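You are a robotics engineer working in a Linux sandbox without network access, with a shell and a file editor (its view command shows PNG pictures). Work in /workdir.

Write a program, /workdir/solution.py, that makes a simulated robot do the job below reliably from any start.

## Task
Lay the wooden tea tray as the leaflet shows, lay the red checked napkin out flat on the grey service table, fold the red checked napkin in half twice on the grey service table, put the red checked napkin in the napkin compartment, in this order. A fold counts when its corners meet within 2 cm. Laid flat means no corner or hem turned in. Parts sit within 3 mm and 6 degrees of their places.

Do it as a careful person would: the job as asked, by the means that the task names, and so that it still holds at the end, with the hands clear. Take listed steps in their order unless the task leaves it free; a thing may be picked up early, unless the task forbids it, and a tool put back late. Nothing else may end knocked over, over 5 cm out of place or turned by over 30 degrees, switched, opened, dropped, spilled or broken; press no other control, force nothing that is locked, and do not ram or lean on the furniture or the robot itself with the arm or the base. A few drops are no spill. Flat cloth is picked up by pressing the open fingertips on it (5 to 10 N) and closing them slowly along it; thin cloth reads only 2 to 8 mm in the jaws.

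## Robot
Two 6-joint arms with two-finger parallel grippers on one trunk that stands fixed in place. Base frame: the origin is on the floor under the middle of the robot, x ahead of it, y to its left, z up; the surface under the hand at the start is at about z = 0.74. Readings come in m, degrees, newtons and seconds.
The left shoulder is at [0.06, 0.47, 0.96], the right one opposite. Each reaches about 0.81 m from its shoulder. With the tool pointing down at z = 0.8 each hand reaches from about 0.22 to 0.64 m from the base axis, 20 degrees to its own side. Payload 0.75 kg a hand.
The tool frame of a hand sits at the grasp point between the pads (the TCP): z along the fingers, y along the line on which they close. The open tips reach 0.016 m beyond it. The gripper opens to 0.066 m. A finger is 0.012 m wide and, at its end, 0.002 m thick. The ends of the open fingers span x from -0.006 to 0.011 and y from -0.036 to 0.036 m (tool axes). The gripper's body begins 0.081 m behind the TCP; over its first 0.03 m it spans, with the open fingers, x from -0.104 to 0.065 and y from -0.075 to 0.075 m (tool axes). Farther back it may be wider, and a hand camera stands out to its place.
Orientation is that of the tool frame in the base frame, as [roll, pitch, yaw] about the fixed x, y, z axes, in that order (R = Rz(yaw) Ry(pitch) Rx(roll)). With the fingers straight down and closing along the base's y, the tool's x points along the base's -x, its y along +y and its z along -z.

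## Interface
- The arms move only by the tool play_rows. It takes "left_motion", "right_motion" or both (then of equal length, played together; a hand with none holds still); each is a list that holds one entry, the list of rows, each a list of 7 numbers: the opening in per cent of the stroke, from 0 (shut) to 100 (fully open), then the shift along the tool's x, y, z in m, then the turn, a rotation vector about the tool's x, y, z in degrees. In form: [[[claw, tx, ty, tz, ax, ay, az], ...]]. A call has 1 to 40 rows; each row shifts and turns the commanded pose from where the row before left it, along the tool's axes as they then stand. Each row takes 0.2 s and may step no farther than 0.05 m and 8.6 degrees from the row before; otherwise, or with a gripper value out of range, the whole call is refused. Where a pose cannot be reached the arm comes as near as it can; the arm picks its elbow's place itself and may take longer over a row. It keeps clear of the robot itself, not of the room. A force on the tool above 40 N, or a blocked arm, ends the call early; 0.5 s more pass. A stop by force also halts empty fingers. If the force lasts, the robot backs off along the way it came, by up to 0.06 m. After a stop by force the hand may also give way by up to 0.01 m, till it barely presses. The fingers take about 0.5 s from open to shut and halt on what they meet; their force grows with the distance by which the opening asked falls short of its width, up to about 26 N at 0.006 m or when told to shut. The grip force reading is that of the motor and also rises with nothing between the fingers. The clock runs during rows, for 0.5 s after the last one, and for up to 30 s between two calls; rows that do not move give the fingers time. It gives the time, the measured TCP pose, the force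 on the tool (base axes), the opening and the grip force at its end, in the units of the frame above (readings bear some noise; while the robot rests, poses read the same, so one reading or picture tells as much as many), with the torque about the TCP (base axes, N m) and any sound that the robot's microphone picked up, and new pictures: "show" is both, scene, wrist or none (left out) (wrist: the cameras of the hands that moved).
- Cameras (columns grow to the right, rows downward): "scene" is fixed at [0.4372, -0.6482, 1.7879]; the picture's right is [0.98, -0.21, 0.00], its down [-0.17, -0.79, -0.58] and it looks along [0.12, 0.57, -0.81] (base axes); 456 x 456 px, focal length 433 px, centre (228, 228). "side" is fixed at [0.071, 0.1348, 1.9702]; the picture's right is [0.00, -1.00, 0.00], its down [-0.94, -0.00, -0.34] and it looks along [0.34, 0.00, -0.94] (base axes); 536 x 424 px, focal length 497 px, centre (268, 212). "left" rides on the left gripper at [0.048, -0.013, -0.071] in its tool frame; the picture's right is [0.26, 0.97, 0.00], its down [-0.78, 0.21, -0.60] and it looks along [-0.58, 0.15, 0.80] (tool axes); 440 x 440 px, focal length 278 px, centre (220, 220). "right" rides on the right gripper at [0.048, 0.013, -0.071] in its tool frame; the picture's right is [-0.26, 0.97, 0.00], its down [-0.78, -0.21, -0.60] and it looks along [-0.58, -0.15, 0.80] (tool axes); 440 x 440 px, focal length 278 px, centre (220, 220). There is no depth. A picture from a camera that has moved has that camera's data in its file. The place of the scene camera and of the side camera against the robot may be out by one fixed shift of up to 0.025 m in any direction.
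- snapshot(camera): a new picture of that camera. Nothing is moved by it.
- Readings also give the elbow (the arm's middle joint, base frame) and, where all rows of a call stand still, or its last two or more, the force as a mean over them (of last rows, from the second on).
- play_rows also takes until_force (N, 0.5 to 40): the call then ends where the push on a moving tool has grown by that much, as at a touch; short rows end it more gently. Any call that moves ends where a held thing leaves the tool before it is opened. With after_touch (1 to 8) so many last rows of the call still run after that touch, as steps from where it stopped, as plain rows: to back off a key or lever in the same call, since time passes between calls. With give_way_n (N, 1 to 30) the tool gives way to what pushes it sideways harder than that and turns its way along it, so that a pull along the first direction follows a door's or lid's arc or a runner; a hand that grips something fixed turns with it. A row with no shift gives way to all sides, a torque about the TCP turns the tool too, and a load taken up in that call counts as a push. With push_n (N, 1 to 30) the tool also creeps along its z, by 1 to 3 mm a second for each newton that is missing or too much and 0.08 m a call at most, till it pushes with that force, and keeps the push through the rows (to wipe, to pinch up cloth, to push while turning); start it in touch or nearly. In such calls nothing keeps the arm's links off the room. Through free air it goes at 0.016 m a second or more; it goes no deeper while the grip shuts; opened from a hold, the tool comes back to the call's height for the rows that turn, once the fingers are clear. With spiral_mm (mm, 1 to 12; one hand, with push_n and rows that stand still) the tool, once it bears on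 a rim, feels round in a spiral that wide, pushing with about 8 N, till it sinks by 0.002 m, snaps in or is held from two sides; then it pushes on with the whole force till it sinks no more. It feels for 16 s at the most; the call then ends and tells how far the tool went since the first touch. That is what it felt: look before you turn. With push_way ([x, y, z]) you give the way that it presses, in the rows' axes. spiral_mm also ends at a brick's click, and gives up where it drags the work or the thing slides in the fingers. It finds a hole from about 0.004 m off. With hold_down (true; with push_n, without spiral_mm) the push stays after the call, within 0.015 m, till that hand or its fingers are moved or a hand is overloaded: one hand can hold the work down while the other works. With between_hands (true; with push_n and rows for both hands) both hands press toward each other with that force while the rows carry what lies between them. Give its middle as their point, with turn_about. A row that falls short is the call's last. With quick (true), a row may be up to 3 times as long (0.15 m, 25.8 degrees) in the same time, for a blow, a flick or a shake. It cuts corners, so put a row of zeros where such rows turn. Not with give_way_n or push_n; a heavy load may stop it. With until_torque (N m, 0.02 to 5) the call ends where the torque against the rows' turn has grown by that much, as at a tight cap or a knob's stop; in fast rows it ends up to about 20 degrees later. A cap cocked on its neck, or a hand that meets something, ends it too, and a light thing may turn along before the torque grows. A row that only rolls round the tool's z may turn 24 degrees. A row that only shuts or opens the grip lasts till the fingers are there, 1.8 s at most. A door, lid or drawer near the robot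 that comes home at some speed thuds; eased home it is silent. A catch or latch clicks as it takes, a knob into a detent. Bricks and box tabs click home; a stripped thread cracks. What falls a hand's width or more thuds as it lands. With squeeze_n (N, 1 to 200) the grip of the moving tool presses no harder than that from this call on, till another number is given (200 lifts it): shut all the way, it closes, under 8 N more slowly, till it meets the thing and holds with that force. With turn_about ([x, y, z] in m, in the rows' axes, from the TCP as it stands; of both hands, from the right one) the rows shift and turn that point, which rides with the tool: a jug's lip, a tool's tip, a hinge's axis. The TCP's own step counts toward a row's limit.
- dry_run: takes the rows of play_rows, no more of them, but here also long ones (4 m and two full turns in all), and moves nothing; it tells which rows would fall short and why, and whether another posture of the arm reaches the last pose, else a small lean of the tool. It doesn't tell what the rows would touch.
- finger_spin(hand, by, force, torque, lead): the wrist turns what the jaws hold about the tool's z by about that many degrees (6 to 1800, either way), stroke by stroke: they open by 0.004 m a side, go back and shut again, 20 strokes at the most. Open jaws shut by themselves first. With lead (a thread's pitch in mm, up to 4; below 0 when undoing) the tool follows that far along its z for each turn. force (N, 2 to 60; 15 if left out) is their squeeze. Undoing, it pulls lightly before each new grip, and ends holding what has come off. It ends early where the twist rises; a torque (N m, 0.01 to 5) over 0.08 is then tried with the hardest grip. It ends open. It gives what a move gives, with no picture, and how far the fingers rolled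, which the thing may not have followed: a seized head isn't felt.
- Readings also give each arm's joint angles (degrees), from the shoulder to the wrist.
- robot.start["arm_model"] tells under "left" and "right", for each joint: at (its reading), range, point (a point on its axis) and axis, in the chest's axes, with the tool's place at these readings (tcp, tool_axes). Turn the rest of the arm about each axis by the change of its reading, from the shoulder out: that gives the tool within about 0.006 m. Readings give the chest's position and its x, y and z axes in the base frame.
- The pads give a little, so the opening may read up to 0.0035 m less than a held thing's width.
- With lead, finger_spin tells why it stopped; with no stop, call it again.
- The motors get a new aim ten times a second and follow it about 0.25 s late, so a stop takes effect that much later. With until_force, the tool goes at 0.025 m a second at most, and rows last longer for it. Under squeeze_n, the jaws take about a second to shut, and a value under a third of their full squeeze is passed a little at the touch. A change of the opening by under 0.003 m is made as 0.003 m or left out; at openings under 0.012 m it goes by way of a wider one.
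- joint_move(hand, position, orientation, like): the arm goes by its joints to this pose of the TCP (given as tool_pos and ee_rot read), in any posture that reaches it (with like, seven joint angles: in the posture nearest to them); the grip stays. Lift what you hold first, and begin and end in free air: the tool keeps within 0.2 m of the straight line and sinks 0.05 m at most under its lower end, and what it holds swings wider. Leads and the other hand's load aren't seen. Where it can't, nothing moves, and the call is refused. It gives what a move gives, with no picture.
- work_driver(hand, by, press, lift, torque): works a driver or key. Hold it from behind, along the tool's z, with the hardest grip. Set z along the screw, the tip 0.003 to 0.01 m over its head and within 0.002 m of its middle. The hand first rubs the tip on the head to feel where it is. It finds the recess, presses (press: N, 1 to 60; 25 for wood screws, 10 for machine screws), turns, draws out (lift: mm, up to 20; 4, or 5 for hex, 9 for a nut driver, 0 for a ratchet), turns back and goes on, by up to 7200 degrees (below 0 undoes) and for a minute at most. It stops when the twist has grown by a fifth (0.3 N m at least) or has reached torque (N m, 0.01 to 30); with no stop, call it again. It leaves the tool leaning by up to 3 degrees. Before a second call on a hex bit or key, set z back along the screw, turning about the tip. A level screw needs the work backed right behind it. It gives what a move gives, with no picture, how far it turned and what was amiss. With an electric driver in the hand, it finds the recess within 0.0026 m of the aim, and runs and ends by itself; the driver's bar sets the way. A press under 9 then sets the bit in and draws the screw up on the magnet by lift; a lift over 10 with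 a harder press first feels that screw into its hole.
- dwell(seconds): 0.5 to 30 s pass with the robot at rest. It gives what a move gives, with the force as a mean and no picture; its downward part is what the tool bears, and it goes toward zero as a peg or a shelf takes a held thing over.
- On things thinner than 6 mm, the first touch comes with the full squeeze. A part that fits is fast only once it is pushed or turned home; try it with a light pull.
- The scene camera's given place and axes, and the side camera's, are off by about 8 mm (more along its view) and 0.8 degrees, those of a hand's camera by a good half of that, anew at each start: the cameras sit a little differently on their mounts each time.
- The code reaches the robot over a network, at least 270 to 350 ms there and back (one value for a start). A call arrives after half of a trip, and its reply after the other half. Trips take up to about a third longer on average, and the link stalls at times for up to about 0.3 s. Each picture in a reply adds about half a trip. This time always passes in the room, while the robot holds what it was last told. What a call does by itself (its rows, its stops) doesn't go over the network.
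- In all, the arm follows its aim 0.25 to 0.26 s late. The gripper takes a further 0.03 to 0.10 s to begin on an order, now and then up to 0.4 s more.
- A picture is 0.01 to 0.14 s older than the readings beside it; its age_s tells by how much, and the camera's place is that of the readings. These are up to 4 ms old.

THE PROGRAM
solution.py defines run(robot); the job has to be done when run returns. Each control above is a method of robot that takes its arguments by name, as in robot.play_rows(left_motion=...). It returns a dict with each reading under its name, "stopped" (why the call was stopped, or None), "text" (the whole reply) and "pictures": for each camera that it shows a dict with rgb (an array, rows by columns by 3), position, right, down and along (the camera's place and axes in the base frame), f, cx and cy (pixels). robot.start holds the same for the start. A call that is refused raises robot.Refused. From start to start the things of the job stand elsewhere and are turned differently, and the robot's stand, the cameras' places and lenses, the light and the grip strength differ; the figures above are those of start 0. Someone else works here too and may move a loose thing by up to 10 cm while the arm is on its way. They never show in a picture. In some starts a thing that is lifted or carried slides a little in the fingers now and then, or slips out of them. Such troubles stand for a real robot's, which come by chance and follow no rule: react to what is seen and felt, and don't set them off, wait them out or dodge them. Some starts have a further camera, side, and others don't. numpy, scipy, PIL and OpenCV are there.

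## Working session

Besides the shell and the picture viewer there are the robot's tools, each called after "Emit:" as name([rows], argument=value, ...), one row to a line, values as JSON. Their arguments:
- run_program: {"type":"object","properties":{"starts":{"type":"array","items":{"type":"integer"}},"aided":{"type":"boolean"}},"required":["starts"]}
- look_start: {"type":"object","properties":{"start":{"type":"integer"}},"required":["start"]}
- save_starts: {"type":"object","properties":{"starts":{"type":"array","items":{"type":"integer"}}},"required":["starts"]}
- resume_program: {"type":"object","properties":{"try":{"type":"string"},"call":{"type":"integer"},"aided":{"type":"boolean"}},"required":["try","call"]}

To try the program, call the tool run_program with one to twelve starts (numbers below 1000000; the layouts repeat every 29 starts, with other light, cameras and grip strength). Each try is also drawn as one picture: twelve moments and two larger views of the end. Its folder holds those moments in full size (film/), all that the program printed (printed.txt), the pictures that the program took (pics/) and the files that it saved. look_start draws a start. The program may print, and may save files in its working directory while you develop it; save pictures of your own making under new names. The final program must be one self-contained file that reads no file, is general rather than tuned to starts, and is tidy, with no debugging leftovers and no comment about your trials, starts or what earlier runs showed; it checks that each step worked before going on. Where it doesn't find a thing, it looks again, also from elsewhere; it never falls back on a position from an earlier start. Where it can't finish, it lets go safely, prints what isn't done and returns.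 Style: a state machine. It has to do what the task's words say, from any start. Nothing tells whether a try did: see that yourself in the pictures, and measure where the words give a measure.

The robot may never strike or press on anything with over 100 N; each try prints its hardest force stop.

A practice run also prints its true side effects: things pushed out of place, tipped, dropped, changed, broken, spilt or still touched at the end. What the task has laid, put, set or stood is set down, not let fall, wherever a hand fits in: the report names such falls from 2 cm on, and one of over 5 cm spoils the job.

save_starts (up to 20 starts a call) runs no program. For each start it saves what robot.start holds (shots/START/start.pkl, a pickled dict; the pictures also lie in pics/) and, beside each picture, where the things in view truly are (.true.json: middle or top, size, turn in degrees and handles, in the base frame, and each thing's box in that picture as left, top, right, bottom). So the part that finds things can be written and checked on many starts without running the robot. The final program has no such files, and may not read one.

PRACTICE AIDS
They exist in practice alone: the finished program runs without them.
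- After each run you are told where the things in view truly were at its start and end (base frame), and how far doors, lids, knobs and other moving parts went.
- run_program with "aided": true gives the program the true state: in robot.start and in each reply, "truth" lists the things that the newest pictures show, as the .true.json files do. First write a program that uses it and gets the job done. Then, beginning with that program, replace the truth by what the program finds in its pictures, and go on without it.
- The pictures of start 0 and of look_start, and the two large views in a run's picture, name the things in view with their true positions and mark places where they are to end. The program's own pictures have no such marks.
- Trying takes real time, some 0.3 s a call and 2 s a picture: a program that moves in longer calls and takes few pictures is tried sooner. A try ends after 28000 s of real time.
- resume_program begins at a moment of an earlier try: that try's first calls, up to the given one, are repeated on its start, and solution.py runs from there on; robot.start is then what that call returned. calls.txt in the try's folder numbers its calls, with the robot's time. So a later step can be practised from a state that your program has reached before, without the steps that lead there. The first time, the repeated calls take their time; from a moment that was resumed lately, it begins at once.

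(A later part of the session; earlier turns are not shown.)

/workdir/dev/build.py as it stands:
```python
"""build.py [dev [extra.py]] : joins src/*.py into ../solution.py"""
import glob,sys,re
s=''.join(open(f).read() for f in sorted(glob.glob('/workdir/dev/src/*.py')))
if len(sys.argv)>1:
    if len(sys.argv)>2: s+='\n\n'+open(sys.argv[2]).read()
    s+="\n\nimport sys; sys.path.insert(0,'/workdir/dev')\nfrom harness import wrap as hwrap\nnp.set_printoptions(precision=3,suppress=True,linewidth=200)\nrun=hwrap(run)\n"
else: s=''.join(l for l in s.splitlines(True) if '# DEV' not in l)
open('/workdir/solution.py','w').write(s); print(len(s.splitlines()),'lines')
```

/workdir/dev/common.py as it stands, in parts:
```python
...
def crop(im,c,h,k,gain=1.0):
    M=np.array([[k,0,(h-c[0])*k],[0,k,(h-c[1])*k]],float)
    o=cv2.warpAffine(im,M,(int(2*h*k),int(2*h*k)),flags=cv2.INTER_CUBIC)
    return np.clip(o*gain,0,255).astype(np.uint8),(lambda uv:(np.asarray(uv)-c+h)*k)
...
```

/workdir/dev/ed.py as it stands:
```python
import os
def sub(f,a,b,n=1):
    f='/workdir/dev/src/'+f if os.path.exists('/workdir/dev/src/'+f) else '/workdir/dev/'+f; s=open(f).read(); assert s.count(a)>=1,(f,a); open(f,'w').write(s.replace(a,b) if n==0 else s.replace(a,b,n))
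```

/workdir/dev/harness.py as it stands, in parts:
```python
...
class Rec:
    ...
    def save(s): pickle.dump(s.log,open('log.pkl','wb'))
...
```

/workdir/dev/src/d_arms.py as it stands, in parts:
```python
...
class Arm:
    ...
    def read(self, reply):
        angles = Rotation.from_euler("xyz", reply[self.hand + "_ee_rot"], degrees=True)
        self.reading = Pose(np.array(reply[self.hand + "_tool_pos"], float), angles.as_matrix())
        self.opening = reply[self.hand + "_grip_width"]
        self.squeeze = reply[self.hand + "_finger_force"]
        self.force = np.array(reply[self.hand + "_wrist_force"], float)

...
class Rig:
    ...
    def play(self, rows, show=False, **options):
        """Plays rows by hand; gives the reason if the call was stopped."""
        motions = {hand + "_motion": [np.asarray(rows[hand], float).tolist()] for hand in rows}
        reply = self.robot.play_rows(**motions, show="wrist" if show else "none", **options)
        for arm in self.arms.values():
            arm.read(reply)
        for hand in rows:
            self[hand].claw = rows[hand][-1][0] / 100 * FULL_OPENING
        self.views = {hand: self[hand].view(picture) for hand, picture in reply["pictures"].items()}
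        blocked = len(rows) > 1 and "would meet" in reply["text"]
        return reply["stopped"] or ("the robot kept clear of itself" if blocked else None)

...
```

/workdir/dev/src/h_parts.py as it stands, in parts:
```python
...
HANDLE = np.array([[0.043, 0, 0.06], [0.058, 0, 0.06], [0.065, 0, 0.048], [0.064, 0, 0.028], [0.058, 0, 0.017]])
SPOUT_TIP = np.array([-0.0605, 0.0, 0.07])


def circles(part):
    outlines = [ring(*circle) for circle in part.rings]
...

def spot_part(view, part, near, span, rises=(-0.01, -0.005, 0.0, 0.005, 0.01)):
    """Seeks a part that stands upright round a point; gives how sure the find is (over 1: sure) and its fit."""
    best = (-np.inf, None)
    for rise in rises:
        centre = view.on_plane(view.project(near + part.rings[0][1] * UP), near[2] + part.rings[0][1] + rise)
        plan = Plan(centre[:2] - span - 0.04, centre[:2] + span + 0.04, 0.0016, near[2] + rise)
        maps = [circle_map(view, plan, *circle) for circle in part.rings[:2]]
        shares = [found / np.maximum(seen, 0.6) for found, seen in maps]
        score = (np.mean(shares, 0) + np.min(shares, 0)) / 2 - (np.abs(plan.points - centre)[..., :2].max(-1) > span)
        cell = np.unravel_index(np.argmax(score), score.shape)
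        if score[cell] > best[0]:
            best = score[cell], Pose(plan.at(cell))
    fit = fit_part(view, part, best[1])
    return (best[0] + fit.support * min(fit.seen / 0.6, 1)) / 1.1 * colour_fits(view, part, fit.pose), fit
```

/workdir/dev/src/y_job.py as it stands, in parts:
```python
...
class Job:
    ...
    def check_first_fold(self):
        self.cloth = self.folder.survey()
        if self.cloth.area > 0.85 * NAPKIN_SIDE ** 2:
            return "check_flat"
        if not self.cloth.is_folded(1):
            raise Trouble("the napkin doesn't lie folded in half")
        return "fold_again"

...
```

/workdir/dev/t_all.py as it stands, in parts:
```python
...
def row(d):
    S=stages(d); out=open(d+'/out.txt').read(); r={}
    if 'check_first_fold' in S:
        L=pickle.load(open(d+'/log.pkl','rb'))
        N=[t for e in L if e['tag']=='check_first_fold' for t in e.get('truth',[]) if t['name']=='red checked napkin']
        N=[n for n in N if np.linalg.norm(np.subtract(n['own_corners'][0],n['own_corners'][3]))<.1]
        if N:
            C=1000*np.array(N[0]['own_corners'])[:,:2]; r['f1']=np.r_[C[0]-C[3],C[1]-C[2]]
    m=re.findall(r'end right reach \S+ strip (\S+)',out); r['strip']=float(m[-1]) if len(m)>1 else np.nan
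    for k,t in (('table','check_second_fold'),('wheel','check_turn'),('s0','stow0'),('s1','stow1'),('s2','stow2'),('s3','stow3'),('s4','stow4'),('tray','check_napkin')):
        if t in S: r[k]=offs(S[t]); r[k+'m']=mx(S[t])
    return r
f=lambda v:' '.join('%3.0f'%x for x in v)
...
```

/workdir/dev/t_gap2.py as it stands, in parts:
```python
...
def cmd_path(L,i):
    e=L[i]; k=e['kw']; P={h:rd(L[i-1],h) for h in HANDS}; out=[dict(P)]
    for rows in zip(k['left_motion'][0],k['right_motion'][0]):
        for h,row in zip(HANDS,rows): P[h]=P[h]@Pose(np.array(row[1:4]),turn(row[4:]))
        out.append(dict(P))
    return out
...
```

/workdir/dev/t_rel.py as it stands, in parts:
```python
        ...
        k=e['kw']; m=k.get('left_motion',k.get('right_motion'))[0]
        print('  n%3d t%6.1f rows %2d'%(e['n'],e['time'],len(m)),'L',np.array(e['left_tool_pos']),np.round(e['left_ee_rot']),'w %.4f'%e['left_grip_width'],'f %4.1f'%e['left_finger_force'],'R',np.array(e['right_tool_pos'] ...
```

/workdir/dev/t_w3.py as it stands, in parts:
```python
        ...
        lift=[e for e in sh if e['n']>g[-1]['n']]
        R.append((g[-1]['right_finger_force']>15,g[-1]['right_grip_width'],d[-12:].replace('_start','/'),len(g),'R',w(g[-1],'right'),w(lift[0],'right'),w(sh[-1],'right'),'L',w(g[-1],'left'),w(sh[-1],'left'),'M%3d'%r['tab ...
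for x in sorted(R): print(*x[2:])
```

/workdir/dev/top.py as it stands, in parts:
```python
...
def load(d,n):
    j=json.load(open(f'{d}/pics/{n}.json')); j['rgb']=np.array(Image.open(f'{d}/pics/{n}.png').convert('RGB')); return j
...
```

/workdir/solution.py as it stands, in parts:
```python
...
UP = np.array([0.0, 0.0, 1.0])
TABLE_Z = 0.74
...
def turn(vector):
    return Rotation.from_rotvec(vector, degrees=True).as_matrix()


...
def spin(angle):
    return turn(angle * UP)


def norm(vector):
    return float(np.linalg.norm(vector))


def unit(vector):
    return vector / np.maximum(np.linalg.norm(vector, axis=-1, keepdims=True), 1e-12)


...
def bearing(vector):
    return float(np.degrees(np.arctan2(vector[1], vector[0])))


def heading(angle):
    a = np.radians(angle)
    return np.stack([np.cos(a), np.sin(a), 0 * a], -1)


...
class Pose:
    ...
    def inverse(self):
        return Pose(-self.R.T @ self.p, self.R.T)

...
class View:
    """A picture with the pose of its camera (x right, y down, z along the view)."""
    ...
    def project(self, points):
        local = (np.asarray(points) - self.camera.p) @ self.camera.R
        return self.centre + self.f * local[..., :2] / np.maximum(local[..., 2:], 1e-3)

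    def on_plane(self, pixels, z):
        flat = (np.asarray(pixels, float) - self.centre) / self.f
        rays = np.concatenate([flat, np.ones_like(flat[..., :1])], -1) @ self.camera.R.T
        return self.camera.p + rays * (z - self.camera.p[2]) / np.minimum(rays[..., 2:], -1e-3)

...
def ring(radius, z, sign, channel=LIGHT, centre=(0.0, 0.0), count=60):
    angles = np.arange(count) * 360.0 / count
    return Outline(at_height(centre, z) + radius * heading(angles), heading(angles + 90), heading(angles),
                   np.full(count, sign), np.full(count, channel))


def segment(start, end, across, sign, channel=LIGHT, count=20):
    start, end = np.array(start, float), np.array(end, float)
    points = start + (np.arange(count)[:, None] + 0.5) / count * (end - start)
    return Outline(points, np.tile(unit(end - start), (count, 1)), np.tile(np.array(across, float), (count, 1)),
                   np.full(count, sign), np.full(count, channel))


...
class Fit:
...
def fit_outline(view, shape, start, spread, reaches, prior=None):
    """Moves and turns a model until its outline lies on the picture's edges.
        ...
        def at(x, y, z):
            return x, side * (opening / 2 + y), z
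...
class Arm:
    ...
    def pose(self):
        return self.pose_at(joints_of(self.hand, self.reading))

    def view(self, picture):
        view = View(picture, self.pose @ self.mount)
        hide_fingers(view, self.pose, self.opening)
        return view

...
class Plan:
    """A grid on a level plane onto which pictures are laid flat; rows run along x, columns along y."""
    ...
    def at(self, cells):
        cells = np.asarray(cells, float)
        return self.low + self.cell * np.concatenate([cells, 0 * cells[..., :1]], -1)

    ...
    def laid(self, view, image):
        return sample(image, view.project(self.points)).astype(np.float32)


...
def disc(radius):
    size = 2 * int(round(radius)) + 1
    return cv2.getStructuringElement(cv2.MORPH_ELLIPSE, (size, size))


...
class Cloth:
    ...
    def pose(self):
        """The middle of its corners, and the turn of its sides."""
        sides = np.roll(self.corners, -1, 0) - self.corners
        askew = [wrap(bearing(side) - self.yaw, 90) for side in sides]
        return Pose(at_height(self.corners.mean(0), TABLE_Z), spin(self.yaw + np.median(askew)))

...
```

```bash
cd /workdir/dev; cat > t_al.py <<'EOF'
import sys,glob,re
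from t_all import *
MG={41:2.5,42:2.5,43:2.5,44:2.5,45:2.5,47:1.5,48:5.5,49:8,50:7.5,51:3}
R=[]
for run in list(MG)+[int(a) for a in sys.argv[1:]]:
    for d in sorted(glob.glob(f'/workdir/runs/{run:03d}_start*')):
        try: r=row(d)
        except Exception: continue
        out=open(d+'/out.txt').read(); m=re.findall(r'end right reach \S+ strip (\S+)[^\n]*\n(?:\s+(?:land|!)[^\n]*\n)*\s+balanced (\S+) (\S+) along (\S+) (\S+) \((\S+), (\d+)\)',out)
        if not m: continue
        L=pickle.load(open(d+'/log.pkl','rb')); es=[e for e in L if e['tag']=='fold_again' and e['call']=='play_rows']
        g=[k for k,e in enumerate(es) if 'right_motion' in e['kw'] and e['kw']['right_motion'][0][-1][0]==0 and 'push_n' in e['kw']]
        if not g: continue
        k=g[0]+1 if g[0]+1 in g else g[0]; e=es[k]; st,_,_,_,al,_,lean=map(float,m[0])
        th=1e4*e['right_grip_width']+.36*e['right_finger_force']; tl=1e4*e['left_grip_width']+.36*e['left_finger_force']
        pos=al-MG.get(run,3)+ (np.clip(st,10 if run<48 else 5,18)-st)
        R.append((pos,th,tl,r.get('tablem',np.nan) if len(m)==1 else -1,st,lean,d[-12:].replace('_start','/')))
for lo,hi in ((-12,-7),(-7,-5),(-5,-4),(-4,-3),(-3,-2),(-2,-1),(-1,0),(0,1),(1,9)):
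    X=sorted([x for x in R if lo<=x[0]<hi],key=lambda x:x[1]); print(f'pos {lo}..{hi} n={len(X)}:',' '.join('%.0f(%.0f)'%(x[1],x[3]) for x in X))
print('thin:',[(x[-1],round(x[0],1),x[4],x[5]) for x in R if x[1]<33 and x[0]>-5])
EOF
python3 t_al.py
```

```text
pos -12..-7 n=8: 8(182) 25(nan) 25(35) 27(55) 29(57) 34(22) 38(22) 42(19)
pos -7..-5 n=8: 24(50) 27(10) 27(27) 30(17) 31(13) 34(185) 36(166) 51(18)
pos -5..-4 n=7: 29(7) 30(30) 33(160) 33(9) 37(20) 44(11) 50(15)
pos -4..-3 n=10: 33(20) 33(10) 34(13) 35(15) 36(15) 41(12) 44(12) 44(-1) 47(13) 48(14)
pos -3..-2 n=14: 28(-1) 28(16) 33(26) 35(15) 35(13) 36(10) 41(17) 42(-1) 42(10) 42(9) 44(42) 47(13) 50(6) 51(13)
pos -2..-1 n=16: 29(42) 33(15) 36(9) 36(47) 36(15) 38(18) 40(24) 40(15) 43(10) 45(22) 45(12) 46(11) 46(-1) 49(20) 50(13) 51(13)
pos -1..0 n=17: 24(-1) 32(43) 35(24) 36(15) 36(9) 40(14) 40(-1) 43(10) 45(10) 46(9) 48(17) 49(10) 49(12) 50(15) 50(9) 53(8) 96(49)
pos 0..1 n=9: 34(9) 38(12) 40(9) 40(14) 44(14) 49(14) 49(11) 50(12) 52(12)
pos 1..9 n=5: 31(30) 32(170) 38(220) 43(10) 54(10)
thin: [('041/209', np.float64(3.2), 5.5, 20.0), ('041/230', np.float64(-2.9), 14.0, 20.0), ('041/231', np.float64(-0.5), 16.0, 22.0), ('043/224', np.float64(-2.3), 14.5, 20.0), ('044/224', np.float64(-3.1), 13.5, 18.0), ('045/206', np.float64(-1.9), 14.5, 20.0), ('047/206', np.float64(1.1), 14.5, 22.0), ('047/207', np.float64(-0.7), 13.5, 18.0), ('048/206', np.float64(-4.2), 16.5, 20.0), ('048/213', np.float64(-4.6), 13.0, 18.0), ('051/237', np.float64(-2.4), 14.0, 20.0)]
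```

```bash
cd /workdir/dev; cat > t_redo.py <<'EOF'
import sys,glob,re
from t_all import *
for run in list(range(35,52))+[int(a) for a in sys.argv[1:]]:
    for d in sorted(glob.glob(f'/workdir/runs/{run:03d}_start*')):
        try: r=row(d); out=open(d+'/out.txt').read()
        except Exception: continue
        L=pickle.load(open(d+'/log.pkl','rb')); es=[e for e in L if e['tag'] in('fold_again','bite') and e['call']=='play_rows']
        g=[k for k,e in enumerate(es) if 'right_motion' in e['kw'] and e['kw']['right_motion'][0][-1][0]==0 and 'push_n' in e['kw']]
        g=[k for k in g if k+1 not in g]
        if len(g)<2: continue
        t=lambda e,h:'%.0f'%(1e4*e[h+'_grip_width']+.36*e[h+'_finger_force'])
        st=re.findall(r'end right reach \S+ strip (\S+)',out)[1:]
        print(d[-12:].replace('_start','/'),' > '.join((t(es[k],'left')+'/' if 'left_motion' in es[k]['kw'] else 'bite ')+t(es[k],'right') for k in g),'st',*st,'| M %.0f tray %.0f'%(r.get('tablem',np.nan),r.get('traym',np.nan)), 'a',f(r['table'][[0,3,2,1],0]) if 'table' in r else '','b',f(r['table'][[0,3,2,1],1]) if 'table' in r else '')
EOF
python3 t_redo.py
```

```text
035/169 54/53 > 29/38 > 29/34 st 15.0 16.5 18.0 | M 22 tray 19 a  -2  -3   4   2 b -12   5   9  -2
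035/171 33/39 > 27/38 st 13.5 17.5 | M 18 tray 21 a   3  -5   0   2 b  -2   2   9  -9
035/179 27/35 > 36/35 > 36/33 > 35/40 st 15.0 16.0 12.0 6.0 | M 36 tray 31 a  -4 -14  -0  19 b   1   3   9 -12
035/180 40/47 > 40/46 st 12.0 14.0 | M 11 tray 12 a   0  -3   1   2 b  -1   3   4  -6
035/188 54/43 > 73/114 > 40/36 > 34/32 st 14.0 15.0 13.0 12.5 | M 45 tray 42 a  13  -5 -11   3 b -14 -11  25   0
035/202 27/35 > 31/35 > 39/42 st 18.0 15.0 13.5 | M 9 tray 7 a   3  -2  -2   0 b  -5   1   1   3
/035/38 32/52 > 29/32 > 42/47 st 14.5 17.5 15.5 | M 205 tray 194 a  79 -86 -67  73 b -43 -14 100 -43
/035/44 33/49 > 36/24 > 36/42 > 36/39 st 14.5 16.0 13.0 13.0 | M 22 tray 23 a  -5 -11   7  10 b   3  -4   9  -9
/035/46 29/28 > 29/46 st 13.5 13.5 | M 5 tray 13 a  -2   2  -2   1 b  -2  -0   2   1
036/188 72/45 > 30/37 st 13.0 14.0 | M 15 tray 14 a  -3  -5   5   3 b   1   7  -2  -5
038/169 44/40 > 26/35 st 12.0 12.5 | M 15 tray 8 a  -4  -4   8   0 b  -3  -4   5   1
038/205 39/34 > 27/34 > 42/43 st 15.0 19.5 | M 40 tray 35 a -11  -9  23  -2 b   2   8 -14   4
038/206 29/26 > 29/26 > 50/68 st 16.0 17.0 | M 46 tray 31 a -29  -2  15  16 b  -2   3   7  -9
038/211 27/29 > 27/28 > 33/47 st 25.0 15.0 12.5 | M 38 tray 29 a -19  -2  12   9 b -15   5   8   2
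038/214 40/35 > 27/35 > 29/37 st 17.5 12.5 | M 9 tray 16 a  -4   3   4  -3 b  -3   3   3  -2
043/212 30/46 > 36/41 st 16.0 18.0 | M 27 tray 28 a  -9 -10  17   1 b  -1   0  -1   1
044/218 7/40 > 56/44 st 13.5 13.5 | M 19 tray 22 a   2  -6  -5   9 b  -4   1   7  -5
044/230 49/44 > 29/48 st 14.0 11.5 | M 19 tray 21 a   3   9  -2 -10 b  -4   0   2   1
047/207 26/24 > 66/34 st 13.5 19.5 | M 34 tray 10 a  -4   6  14 -17 b  -0  -3  -5   9
048/203 44/42 > 30/56 st 13.5 15.0 | M 16 tray 14 a   7   2  -4  -5 b  -7   1   4   2
048/204 26/36 > bite 30 st 25.0 12.0 | M 166 tray nan a  53 -60 -62  68 b -26  -3  67 -37
048/206 29/29 > bite 45 st 16.5 | M 7 tray 10 a   1   2   1  -4 b  -2  -0   4  -1
048/207 30/33 > bite 27 st 25.0 12.0 | M 160 tray nan a  60 -83 -42  66 b -38   9  74 -45
048/210 28/27 > bite 61 st 15.0 | M 10 tray 8 a  -4   1   3  -0 b  -4  -2   4   3
048/212 30/34 > bite 23 st 13.0 | M 185 tray nan a  70 -90 -52  72 b -54  36  72 -53
048/213 23/30 > bite 26 st 13.0 | M 30 tray 27 a  -3 -10  19  -7 b  -8  -3  -0  11
048/221 26/33 > bite 50 st 12.0 | M 9 tray 256 a  -2   2   3  -3 b  -4  -1   4   2
048/230 25/30 > bite 26 st 12.0 | M 17 tray 10 a  -4  -6   6   4 b  -8  -1   6   3
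049/205 38/27 > bite 45 st 15.0 | M 27 tray 12 a -15   1  10   5 b  -4  -4   4   4
049/206 27/27 > bite 29 st 14.0 | M 55 tray 56 a -34  -7  20  20 b  -5   6   9 -10
049/210 24/29 > bite 29 st 25.0 13.5 | M 57 tray 58 a  10 -11  -3   3 b -29  -8  27  10
049/211 33/31 > bite 41 st 14.0 | M 13 tray 9 a   1  -8   4   2 b  -8   2   4   3
049/214 24/24 > bite 29 st 17.0 | M 50 tray 53 a -33   7  14  12 b   6   4   5 -15
049/221 36/25 > bite 28 st 12.0 | M nan tray nan a  b 
049/224 31/25 > bite 33 st 25.0 12.0 | M 35 tray 27 a  14 -10  -6   2 b -15  11  12  -7
049/228 26/8 > bite 25 st 12.0 | M 182 tray nan a  69 -76 -65  72 b -40  -1  81 -39
050/205 27/30 > bite 50 st 14.5 | M 9 tray 10 a   5  -1  -2  -3 b  -3   0   2   0
050/206 26/31 > bite 38 st 18.0 | M 21 tray 19 a  -7  -8   7   8 b  -2   3  10 -10
050/211 31/28 > bite 38 st 15.0 | M 34 tray 54 a  10   2  -9  -3 b  -8 -13  19   2
050/224 27/30 > bite 45 st 13.0 | M 11 tray 9 a   6  -1  -0  -4 b  -4   1   2   1
050/227 33/24 > bite 31 st 14.0 | M 20 tray 22 a   4  -8   6  -2 b -12   0   8   3
050/228 30/9 > bite 112 st 13.0 | M 232 tray nan a  86 -89 -77  79 b -60  -8 105 -38
051/237 28/28 > 107/45 st 14.0 18.0 | M 17 tray 16 a   1 -10   6   3 b  -5  -1   4   2
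```

```bash
cd /workdir/dev; python3 - <<'EOF'
from ed import sub
sub('h_parts.py','''def spot_part(view, part, near''','''def spot_part(view, part, near''')
s=open('src/h_parts.py').read()
s+='''

def lying_outline(pose, view):
    """The infuser's flanks, and those stretches of its foot and its flange that face the camera."""
    eye = pose.inverse()(view.camera.p)
    flanks = [segment(INFUSER_WALL * aside + 0.003 * UP, INFUSER_WALL * aside + 0.038 * UP, aside, 0)
              for aside in heading(bearing(eye) + np.array([84, -84]))]
    ends = ring(INFUSER_WALL, 0.001, 0) + ring(0.029, 0.047, 0)
    return flanks[0] + flanks[1] + ends[ends.across @ unit(eye) > -0.3]


def spot_lying_infuser(view, near, span):
    """Seeks the infuser on its side, by the holes in its wall; gives how thickly these show, and its fit."""
    light = np.log(view.rgb.sum(2, dtype=np.float32) + 24)
    depth = cv2.morphologyEx(light, cv2.MORPH_BLACKHAT, disc(2))
    holes = (depth > 0.15) & (light == cv2.erode(light, np.ones((3, 3), np.uint8)))
    plan = Plan(near[:2] - span, near[:2] + span, 0.002, TABLE_Z + 0.035)
    density = cv2.GaussianBlur(plan.laid(view, cv2.GaussianBlur(holes * view.clear, (0, 0), 2)), (0, 0), 5)
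    middle = plan.at(np.unravel_index(np.argmax(density), density.shape))
    middle = view.on_plane(view.project(middle), TABLE_Z + 0.024)
    starts = [Pose(middle, spin(yaw) @ LYING) @ Pose(-0.022 * UP) for yaw in range(0, 360, 15)]
    fits = [fit_outline(view, lambda pose: lying_outline(pose, view), start, [0.006, 0.006, 0.002, 0, 0, 8], (8, 5, 3, 2))
            for start in starts]
    return density.max(), max(fits, key=lambda fit: fit.support)
'''
s=s.replace("SPOUT_TIP = np.array([-0.0605, 0.0, 0.07])\n","SPOUT_TIP = np.array([-0.0605, 0.0, 0.07])\nINFUSER_WALL = 0.0215       # its radius\nLYING = turn([0, 81, 0])    # the infuser on its side, resting on its foot and its flange\n")
open('src/h_parts.py','w').write(s)
EOF
python3 build.py; cat > t_ly.py <<'EOF'
import sys,json,glob,os; sys.path.insert(0,'/workdir')
from PIL import Image,ImageDraw
from solution import *
d='/workdir/runs/054_start267'
def load(n):
    j=json.load(open(f'{d}/pics/{n}.json')); j['rgb']=np.array(Image.open(f'{d}/pics/{n}.png').convert('RGB')); return j
tiles=[]
for n in ('110_left','113_left','114_left','116_left','118_left','123_left','125_left','128_left','101_left'):
    v=View(load(n)); den,fit=spot_lying_infuser(v,np.array([.38,.38,.74]),.2)
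    c=fit.pose([0,0,.024]); print(n,'%.4f sup %.2f seen %.2f'%(den,fit.support,fit.seen),c.round(3),'yaw %.0f'%bearing(fit.pose.R[:,2]),'dist %.2f'%norm(v.camera.p-c))
    px=v.project(fit.pose(lying_outline(fit.pose,v).points)); m=v.project(c); h=int(0.05*v.f/norm(v.camera.p-c))
    im=Image.fromarray(v.rgb).crop((int(m[0])-h,int(m[1])-h,int(m[0])+h,int(m[1])+h)).resize((360,360),Image.BICUBIC); D=ImageDraw.Draw(im)
    for p in (px+.5-[int(m[0])-h,int(m[1])-h])*180/h: D.ellipse([p[0]-1,p[1]-1,p[0]+1,p[1]+1],fill=(255,255,0))
    tiles.append(np.array(im))
Image.fromarray(np.vstack([np.hstack(tiles[k:k+3]) for k in (0,3,6)])).save('/workdir/view/a.png')
EOF
time python3 t_ly.py
```

```text
2098 lines
110_left 0.0923 sup 0.29 seen 1.00 [0.541 0.413 0.764] yaw -81 dist 0.26
113_left 0.1256 sup 0.71 seen 1.00 [0.409 0.49  0.764] yaw 74 dist 0.40
114_left 0.0189 sup 0.50 seen 0.94 [0.506 0.446 0.764] yaw -127 dist 0.35
116_left 0.0970 sup 0.62 seen 1.00 [0.379 0.486 0.766] yaw 79 dist 0.33
118_left 0.0248 sup 0.38 seen 0.77 [0.5   0.286 0.765] yaw 79 dist 0.43
123_left 0.1288 sup 0.71 seen 1.00 [0.409 0.514 0.764] yaw -15 dist 0.46
125_left 0.1084 sup 0.64 seen 1.00 [0.379 0.493 0.764] yaw 74 dist 0.35
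128_left 0.0879 sup 0.56 seen 0.93 [0.218 0.221 0.764] yaw 177 dist 0.39
101_left 0.0903 sup 0.39 seen 1.00 [0.385 0.436 0.764] yaw -136 dist 0.24
real	0m2.455s
user	0m2.412s
sys	0m0.117s
```

View /workdir/view/a.png

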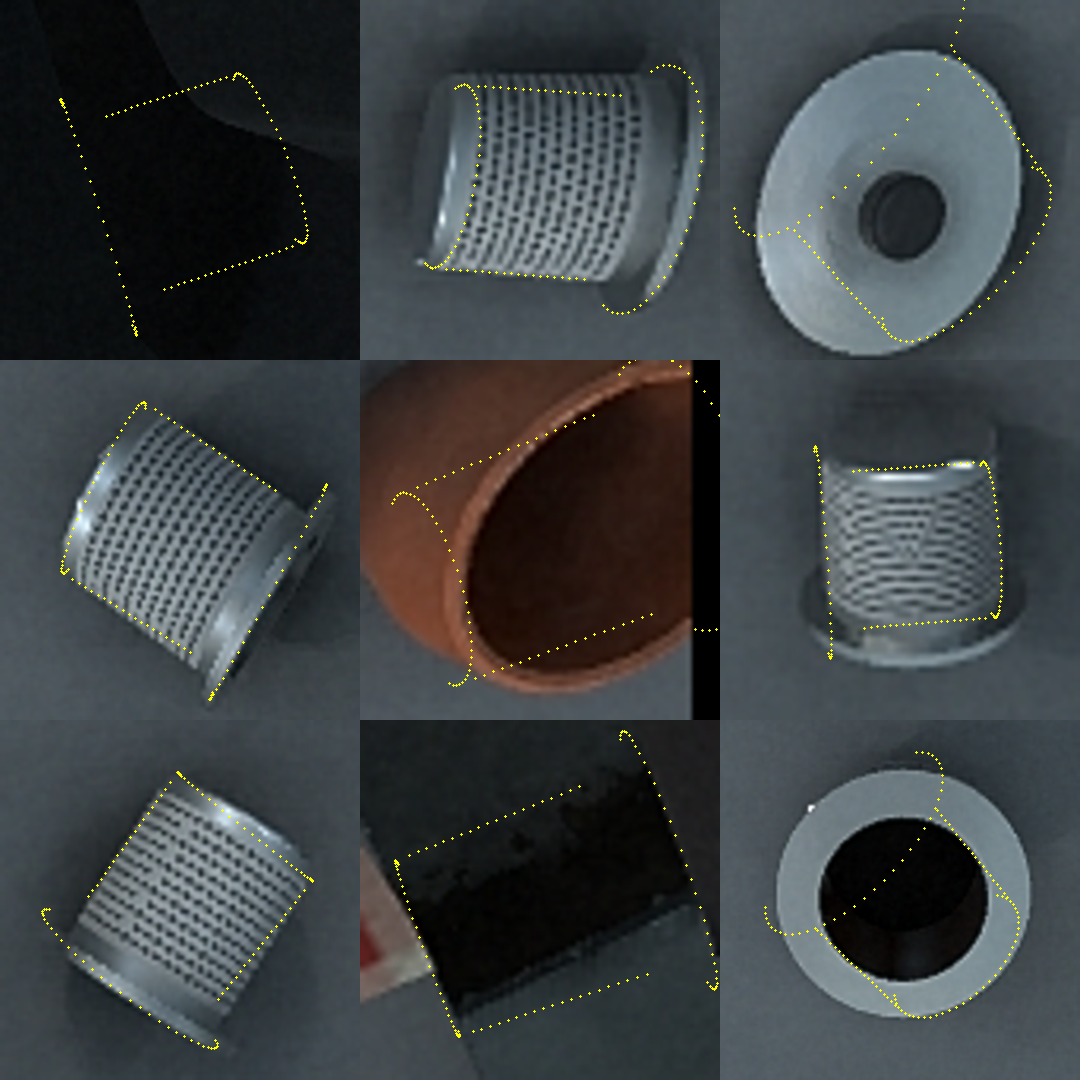

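```bash
cd /workdir/dev; wc -l src/*.py; cat src/h_parts.py
```

```text
    94 src/a_base.py
   145 src/b_edges.py
    46 src/c_fingers.py
   202 src/d_arms.py
   114 src/e_tray.py
   164 src/f_napkin.py
    16 src/g_folding.py
   163 src/h_parts.py
   134 src/i_handling.py
   286 src/j_tea.py
   181 src/k_cloth.py
   340 src/l_folder.py
   262 src/y_job.py
  2147 total


# ---------------------------------------------------------------- the tea things and how they look

@dataclass(frozen=True, eq=False)
class Part:
    """A round tea thing in its own frame: the origin under its middle, the pot's handle along x."""
    name: str
    height: float
    rings: tuple            # its sharp circles, the two plainest first: radius, height, sign and channel
    grip_height: float      # of the finger ends
    width: float            # between the jaws
    opening: float          # of the jaws on their way to it
    place: np.ndarray       # in the tray's frame
    entry: float = 0.003    # how high over its place it has to be in line
    sag: float = 0.016      # how much lower it may come to hang if it slides in the jaws
    grip_aside: float = 0.0     # from its axis, along the line on which the jaws close
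    bulk: tuple = ((0.0, 0.03),)    # upright cylinders that cover it: place along x, and radius


POT = Part("teapot", 0.08, ((0.0235, 0.0705, 1, LIGHT), (0.0305, 0.08, 1, LIGHT), (0.0332, 0.08, -1, LIGHT)),
           0.05, 0.015, 0.036, LARGE_MAT, sag=0.035, grip_aside=0.03,
           bulk=((0.0, 0.041), (0.056, 0.015), (-0.053, 0.012)))
INFUSER = Part("infuser", 0.048, ((0.0191, 0.048, 1, LIGHT), (0.029, 0.048, -1, LIGHT)),
               0.041, 0.056, FULL_OPENING, LARGE_MAT + 0.025 * UP, entry=0.052)
FILLED_POT = replace(POT, name="filled teapot", rings=((0.0191, 0.073, 1, LIGHT),) + POT.rings[1:])
LID = Part("lid", 0.03, ((0.008, 0.028, 1, LIGHT), (0.029, 0.01, -1, LIGHT)),
           0.015, 0.0145, 0.036, LARGE_MAT + 0.066 * UP, entry=0.01)
CUP = Part("cup", 0.062, ((0.0245, 0.062, 1, LIGHT), (0.0245, 0.062, 1, WARM)),
           0.038, 0.056, FULL_OPENING, SMALL_MAT)
PARTS = (POT, INFUSER, LID, CUP)
WALL_GRIP_TILT = 9.0        # how the jaws sit on the pot's shoulder and ledge
HANDLE_BEARING = -90.0      # on the tray; the spout then points at the small mat
HANDLE = np.array([[0.043, 0, 0.06], [0.058, 0, 0.06], [0.065, 0, 0.048], [0.064, 0, 0.028], [0.058, 0, 0.017]])
SPOUT_TIP = np.array([-0.0605, 0.0, 0.07])
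INFUSER_WALL = 0.0215       # its radius
LYING = turn([0, 81, 0])    # the infuser on its side, resting on its foot and its flange


def circles(part):
    outlines = [ring(*circle) for circle in part.rings]
    return sum(outlines[1:], outlines[0])


def clear_of_body(points, eye):
    """Which points of the pot its body doesn't hide from an eye, both in the pot's frame."""
    rays = points + np.linspace(0, 0.1, 21)[:, None, None] * unit(eye - points)
    return ~np.any((np.linalg.norm(rays[..., :2], axis=-1) < 0.042) & (rays[..., 2] < 0.076), 0)


def handle_outline(pose, view):
    """The silhouette of the pot's handle."""
    eye, sides = pose.inverse()(view.camera.p), []
    for start, end in zip(HANDLE, HANDLE[1:]):
        aside = unit(np.cross(end - start, eye - start))
        sides += [segment(start + 0.005 * side, end + 0.005 * side, side, 1, count=6) for side in (aside, -aside)]
    outline = sum(sides[1:], sides[0])
    sights = unit(outline.points + 0.002 * outline.across - eye)
    middles = outline.points - 0.005 * outline.across - eye
    on_itself = np.linalg.norm(np.cross(sights[:, None], middles), axis=-1).min(1) < 0.0058
    return outline[~on_itself & clear_of_body(outline.points, eye)]


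def handle_evidence(view, pose, angles):
    """For each turn of the pot: how well the picture shows a black handle, and a bright spout tip opposite."""
    smooth = np.log(cv2.GaussianBlur(view.rgb.astype(np.float32), (0, 0), 0.8) + 6)
    most, least, around = smooth.max(2), smooth.min(2), heading(np.arange(0.0, 360.0, 30.0))
    scores = []
    for angle in angles:
        tried = Pose(pose.p, pose.R @ spin(angle))
        outline = handle_outline(tried, view)
        outer, inner = (tried(outline.points + gap * outline.across) for gap in (0.0025, -0.002))
        darker = np.clip((sample(most, view.project(outer)) - sample(most, view.project(inner))) / 0.4, -0.5, 1)
        darker *= view.sees(outer) & view.sees(inner)
        flanks = [darker[side * outline.across[:, 1] > 0].sum() for side in (1, -1)]
        middle, rim = (sample(least, view.project(tried(SPOUT_TIP + r * around))) for r in (0.002, 0.0062))
        shown = view.sees(tried(SPOUT_TIP[None])) & clear_of_body(SPOUT_TIP[None], tried.inverse()(view.camera.p))
        scores.append(min(flanks) + darker.sum() / 4 + 4 * shown[0] * np.clip(np.percentile(middle - rim, 20) / 0.25, 0, 1))
    return np.array(scores)


def turn_pot(sightings, span=180):
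    """The pot's pose with its handle where the pictures show it, and how far that turn beats any other.

    Each sighting is a view and the pot's pose in it, all with the same first guess at the turn.
    """
    angles = np.arange(-span, span, 2.0)
    scores = sum(handle_evidence(view, pose, angles) for view, pose in sightings)
    best, pose = np.argmax(scores), sightings[-1][1]
    apart = wrap(angles - angles[best])
    weights = np.maximum(scores - 0.6 * scores[best], 0) * (np.abs(apart) < 9) + 1e-9 * (apart == 0)
    lead = scores[best] - np.max(scores[np.abs(apart) > 15], initial=0.0)
    return Pose(pose.p, pose.R @ spin(angles[best] + weights @ apart / weights.sum())), lead


def circle_map(view, plan, radius, z, sign, channel):
    """For each foot position on a plan: how well the picture shows one circle there, and the share of it in view."""
    pixels = view.project(plan.points + z * UP)
    clear = cv2.erode((sample(view.clear, pixels) > 0.99).astype(np.float32), np.ones((3, 3), np.uint8))
    slope = np.stack(np.gradient(sample(view.channels[channel], pixels)), -1)
    slope *= (clear / np.sqrt(np.sum(slope ** 2, -1) + 0.03 ** 2))[..., None]
    half = int(radius / plan.cell) + 3
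    offsets = np.moveaxis(np.mgrid[-half:half + 1, -half:half + 1], 0, -1).astype(float)
    band = np.exp(-0.5 * ((np.linalg.norm(offsets, axis=-1) - radius / plan.cell) / 0.6) ** 2)
    kernel = sign * unit(offsets) * (band / band.sum())[..., None]
    return (sum(cv2.filter2D(slope[..., k], -1, kernel[..., k], borderType=cv2.BORDER_CONSTANT) for k in (0, 1)),
            cv2.filter2D(clear, -1, band / band.sum(), borderType=cv2.BORDER_CONSTANT))


def fit_part(view, part, start, tilt=0.0):
    """Refines a part's pose in one picture."""
    reach = max(0.003 * view.f / norm(view.camera.p - start.p), 2.5)
    return fit_outline(view, lambda _: circles(part), start, [0.006, 0.006, 0.005, tilt, tilt, 0],
                       (reach, 0.6 * reach, 2, 2))


def colour_fits(view, part, pose):
    """Whether a find has the part's colour inside its first circle and on the rim round it: clay, or grey."""
    radius, z = part.rings[0][:2]
    points = pose(np.concatenate([ring(share * radius, z, 1).points for share in (0.8, 1.06)]))
    pixels = view.project(points[view.sees(points)])
    red, green = (sample(view.rgb[..., k].astype(float), pixels) + 8 for k in (0, 1))
    return len(pixels) > 0 and (np.percentile(red / green, 25) > 1.35) == (part is CUP)


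def spot_part(view, part, near, span, rises=(-0.01, -0.005, 0.0, 0.005, 0.01)):
    """Seeks a part that stands upright round a point; gives how sure the find is (over 1: sure) and its fit."""
    best = (-np.inf, None)
    for rise in rises:
        centre = view.on_plane(view.project(near + part.rings[0][1] * UP), near[2] + part.rings[0][1] + rise)
        plan = Plan(centre[:2] - span - 0.04, centre[:2] + span + 0.04, 0.0016, near[2] + rise)
        maps = [circle_map(view, plan, *circle) for circle in part.rings[:2]]
        shares = [found / np.maximum(seen, 0.6) for found, seen in maps]
        score = (np.mean(shares, 0) + np.min(shares, 0)) / 2 - (np.abs(plan.points - centre)[..., :2].max(-1) > span)
        cell = np.unravel_index(np.argmax(score), score.shape)
        if score[cell] > best[0]:
            best = score[cell], Pose(plan.at(cell))
    fit = fit_part(view, part, best[1])
    return (best[0] + fit.support * min(fit.seen / 0.6, 1)) / 1.1 * colour_fits(view, part, fit.pose), fit


def lying_outline(pose, view):
    """The infuser's flanks, and those stretches of its foot and its flange that face the camera."""
    eye = pose.inverse()(view.camera.p)
    flanks = [segment(INFUSER_WALL * aside + 0.003 * UP, INFUSER_WALL * aside + 0.038 * UP, aside, 0)
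              for aside in heading(bearing(eye) + np.array([84, -84]))]
    ends = ring(INFUSER_WALL, 0.001, 0) + ring(0.029, 0.047, 0)
    return flanks[0] + flanks[1] + ends[ends.across @ unit(eye) > -0.3]


def spot_lying_infuser(view, near, span):
    """Seeks the infuser on its side, by the holes in its wall; gives how thickly these show, and its fit."""
    light = np.log(view.rgb.sum(2, dtype=np.float32) + 24)
    depth = cv2.morphologyEx(light, cv2.MORPH_BLACKHAT, disc(2))
    holes = (depth > 0.15) & (light == cv2.erode(light, np.ones((3, 3), np.uint8)))
    plan = Plan(near[:2] - span, near[:2] + span, 0.002, TABLE_Z + 0.035)
    density = cv2.GaussianBlur(plan.laid(view, cv2.GaussianBlur(holes * view.clear, (0, 0), 2)), (0, 0), 5)
    middle = plan.at(np.unravel_index(np.argmax(density), density.shape))
    middle = view.on_plane(view.project(middle), TABLE_Z + 0.024)
    starts = [Pose(middle, spin(yaw) @ LYING) @ Pose(-0.022 * UP) for yaw in range(0, 360, 15)]
    fits = [fit_outline(view, lambda pose: lying_outline(pose, view), start, [0.006, 0.006, 0.002, 0, 0, 8], (8, 5, 3, 2))
            for start in starts]
    return density.max(), max(fits, key=lambda fit: fit.support)
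```

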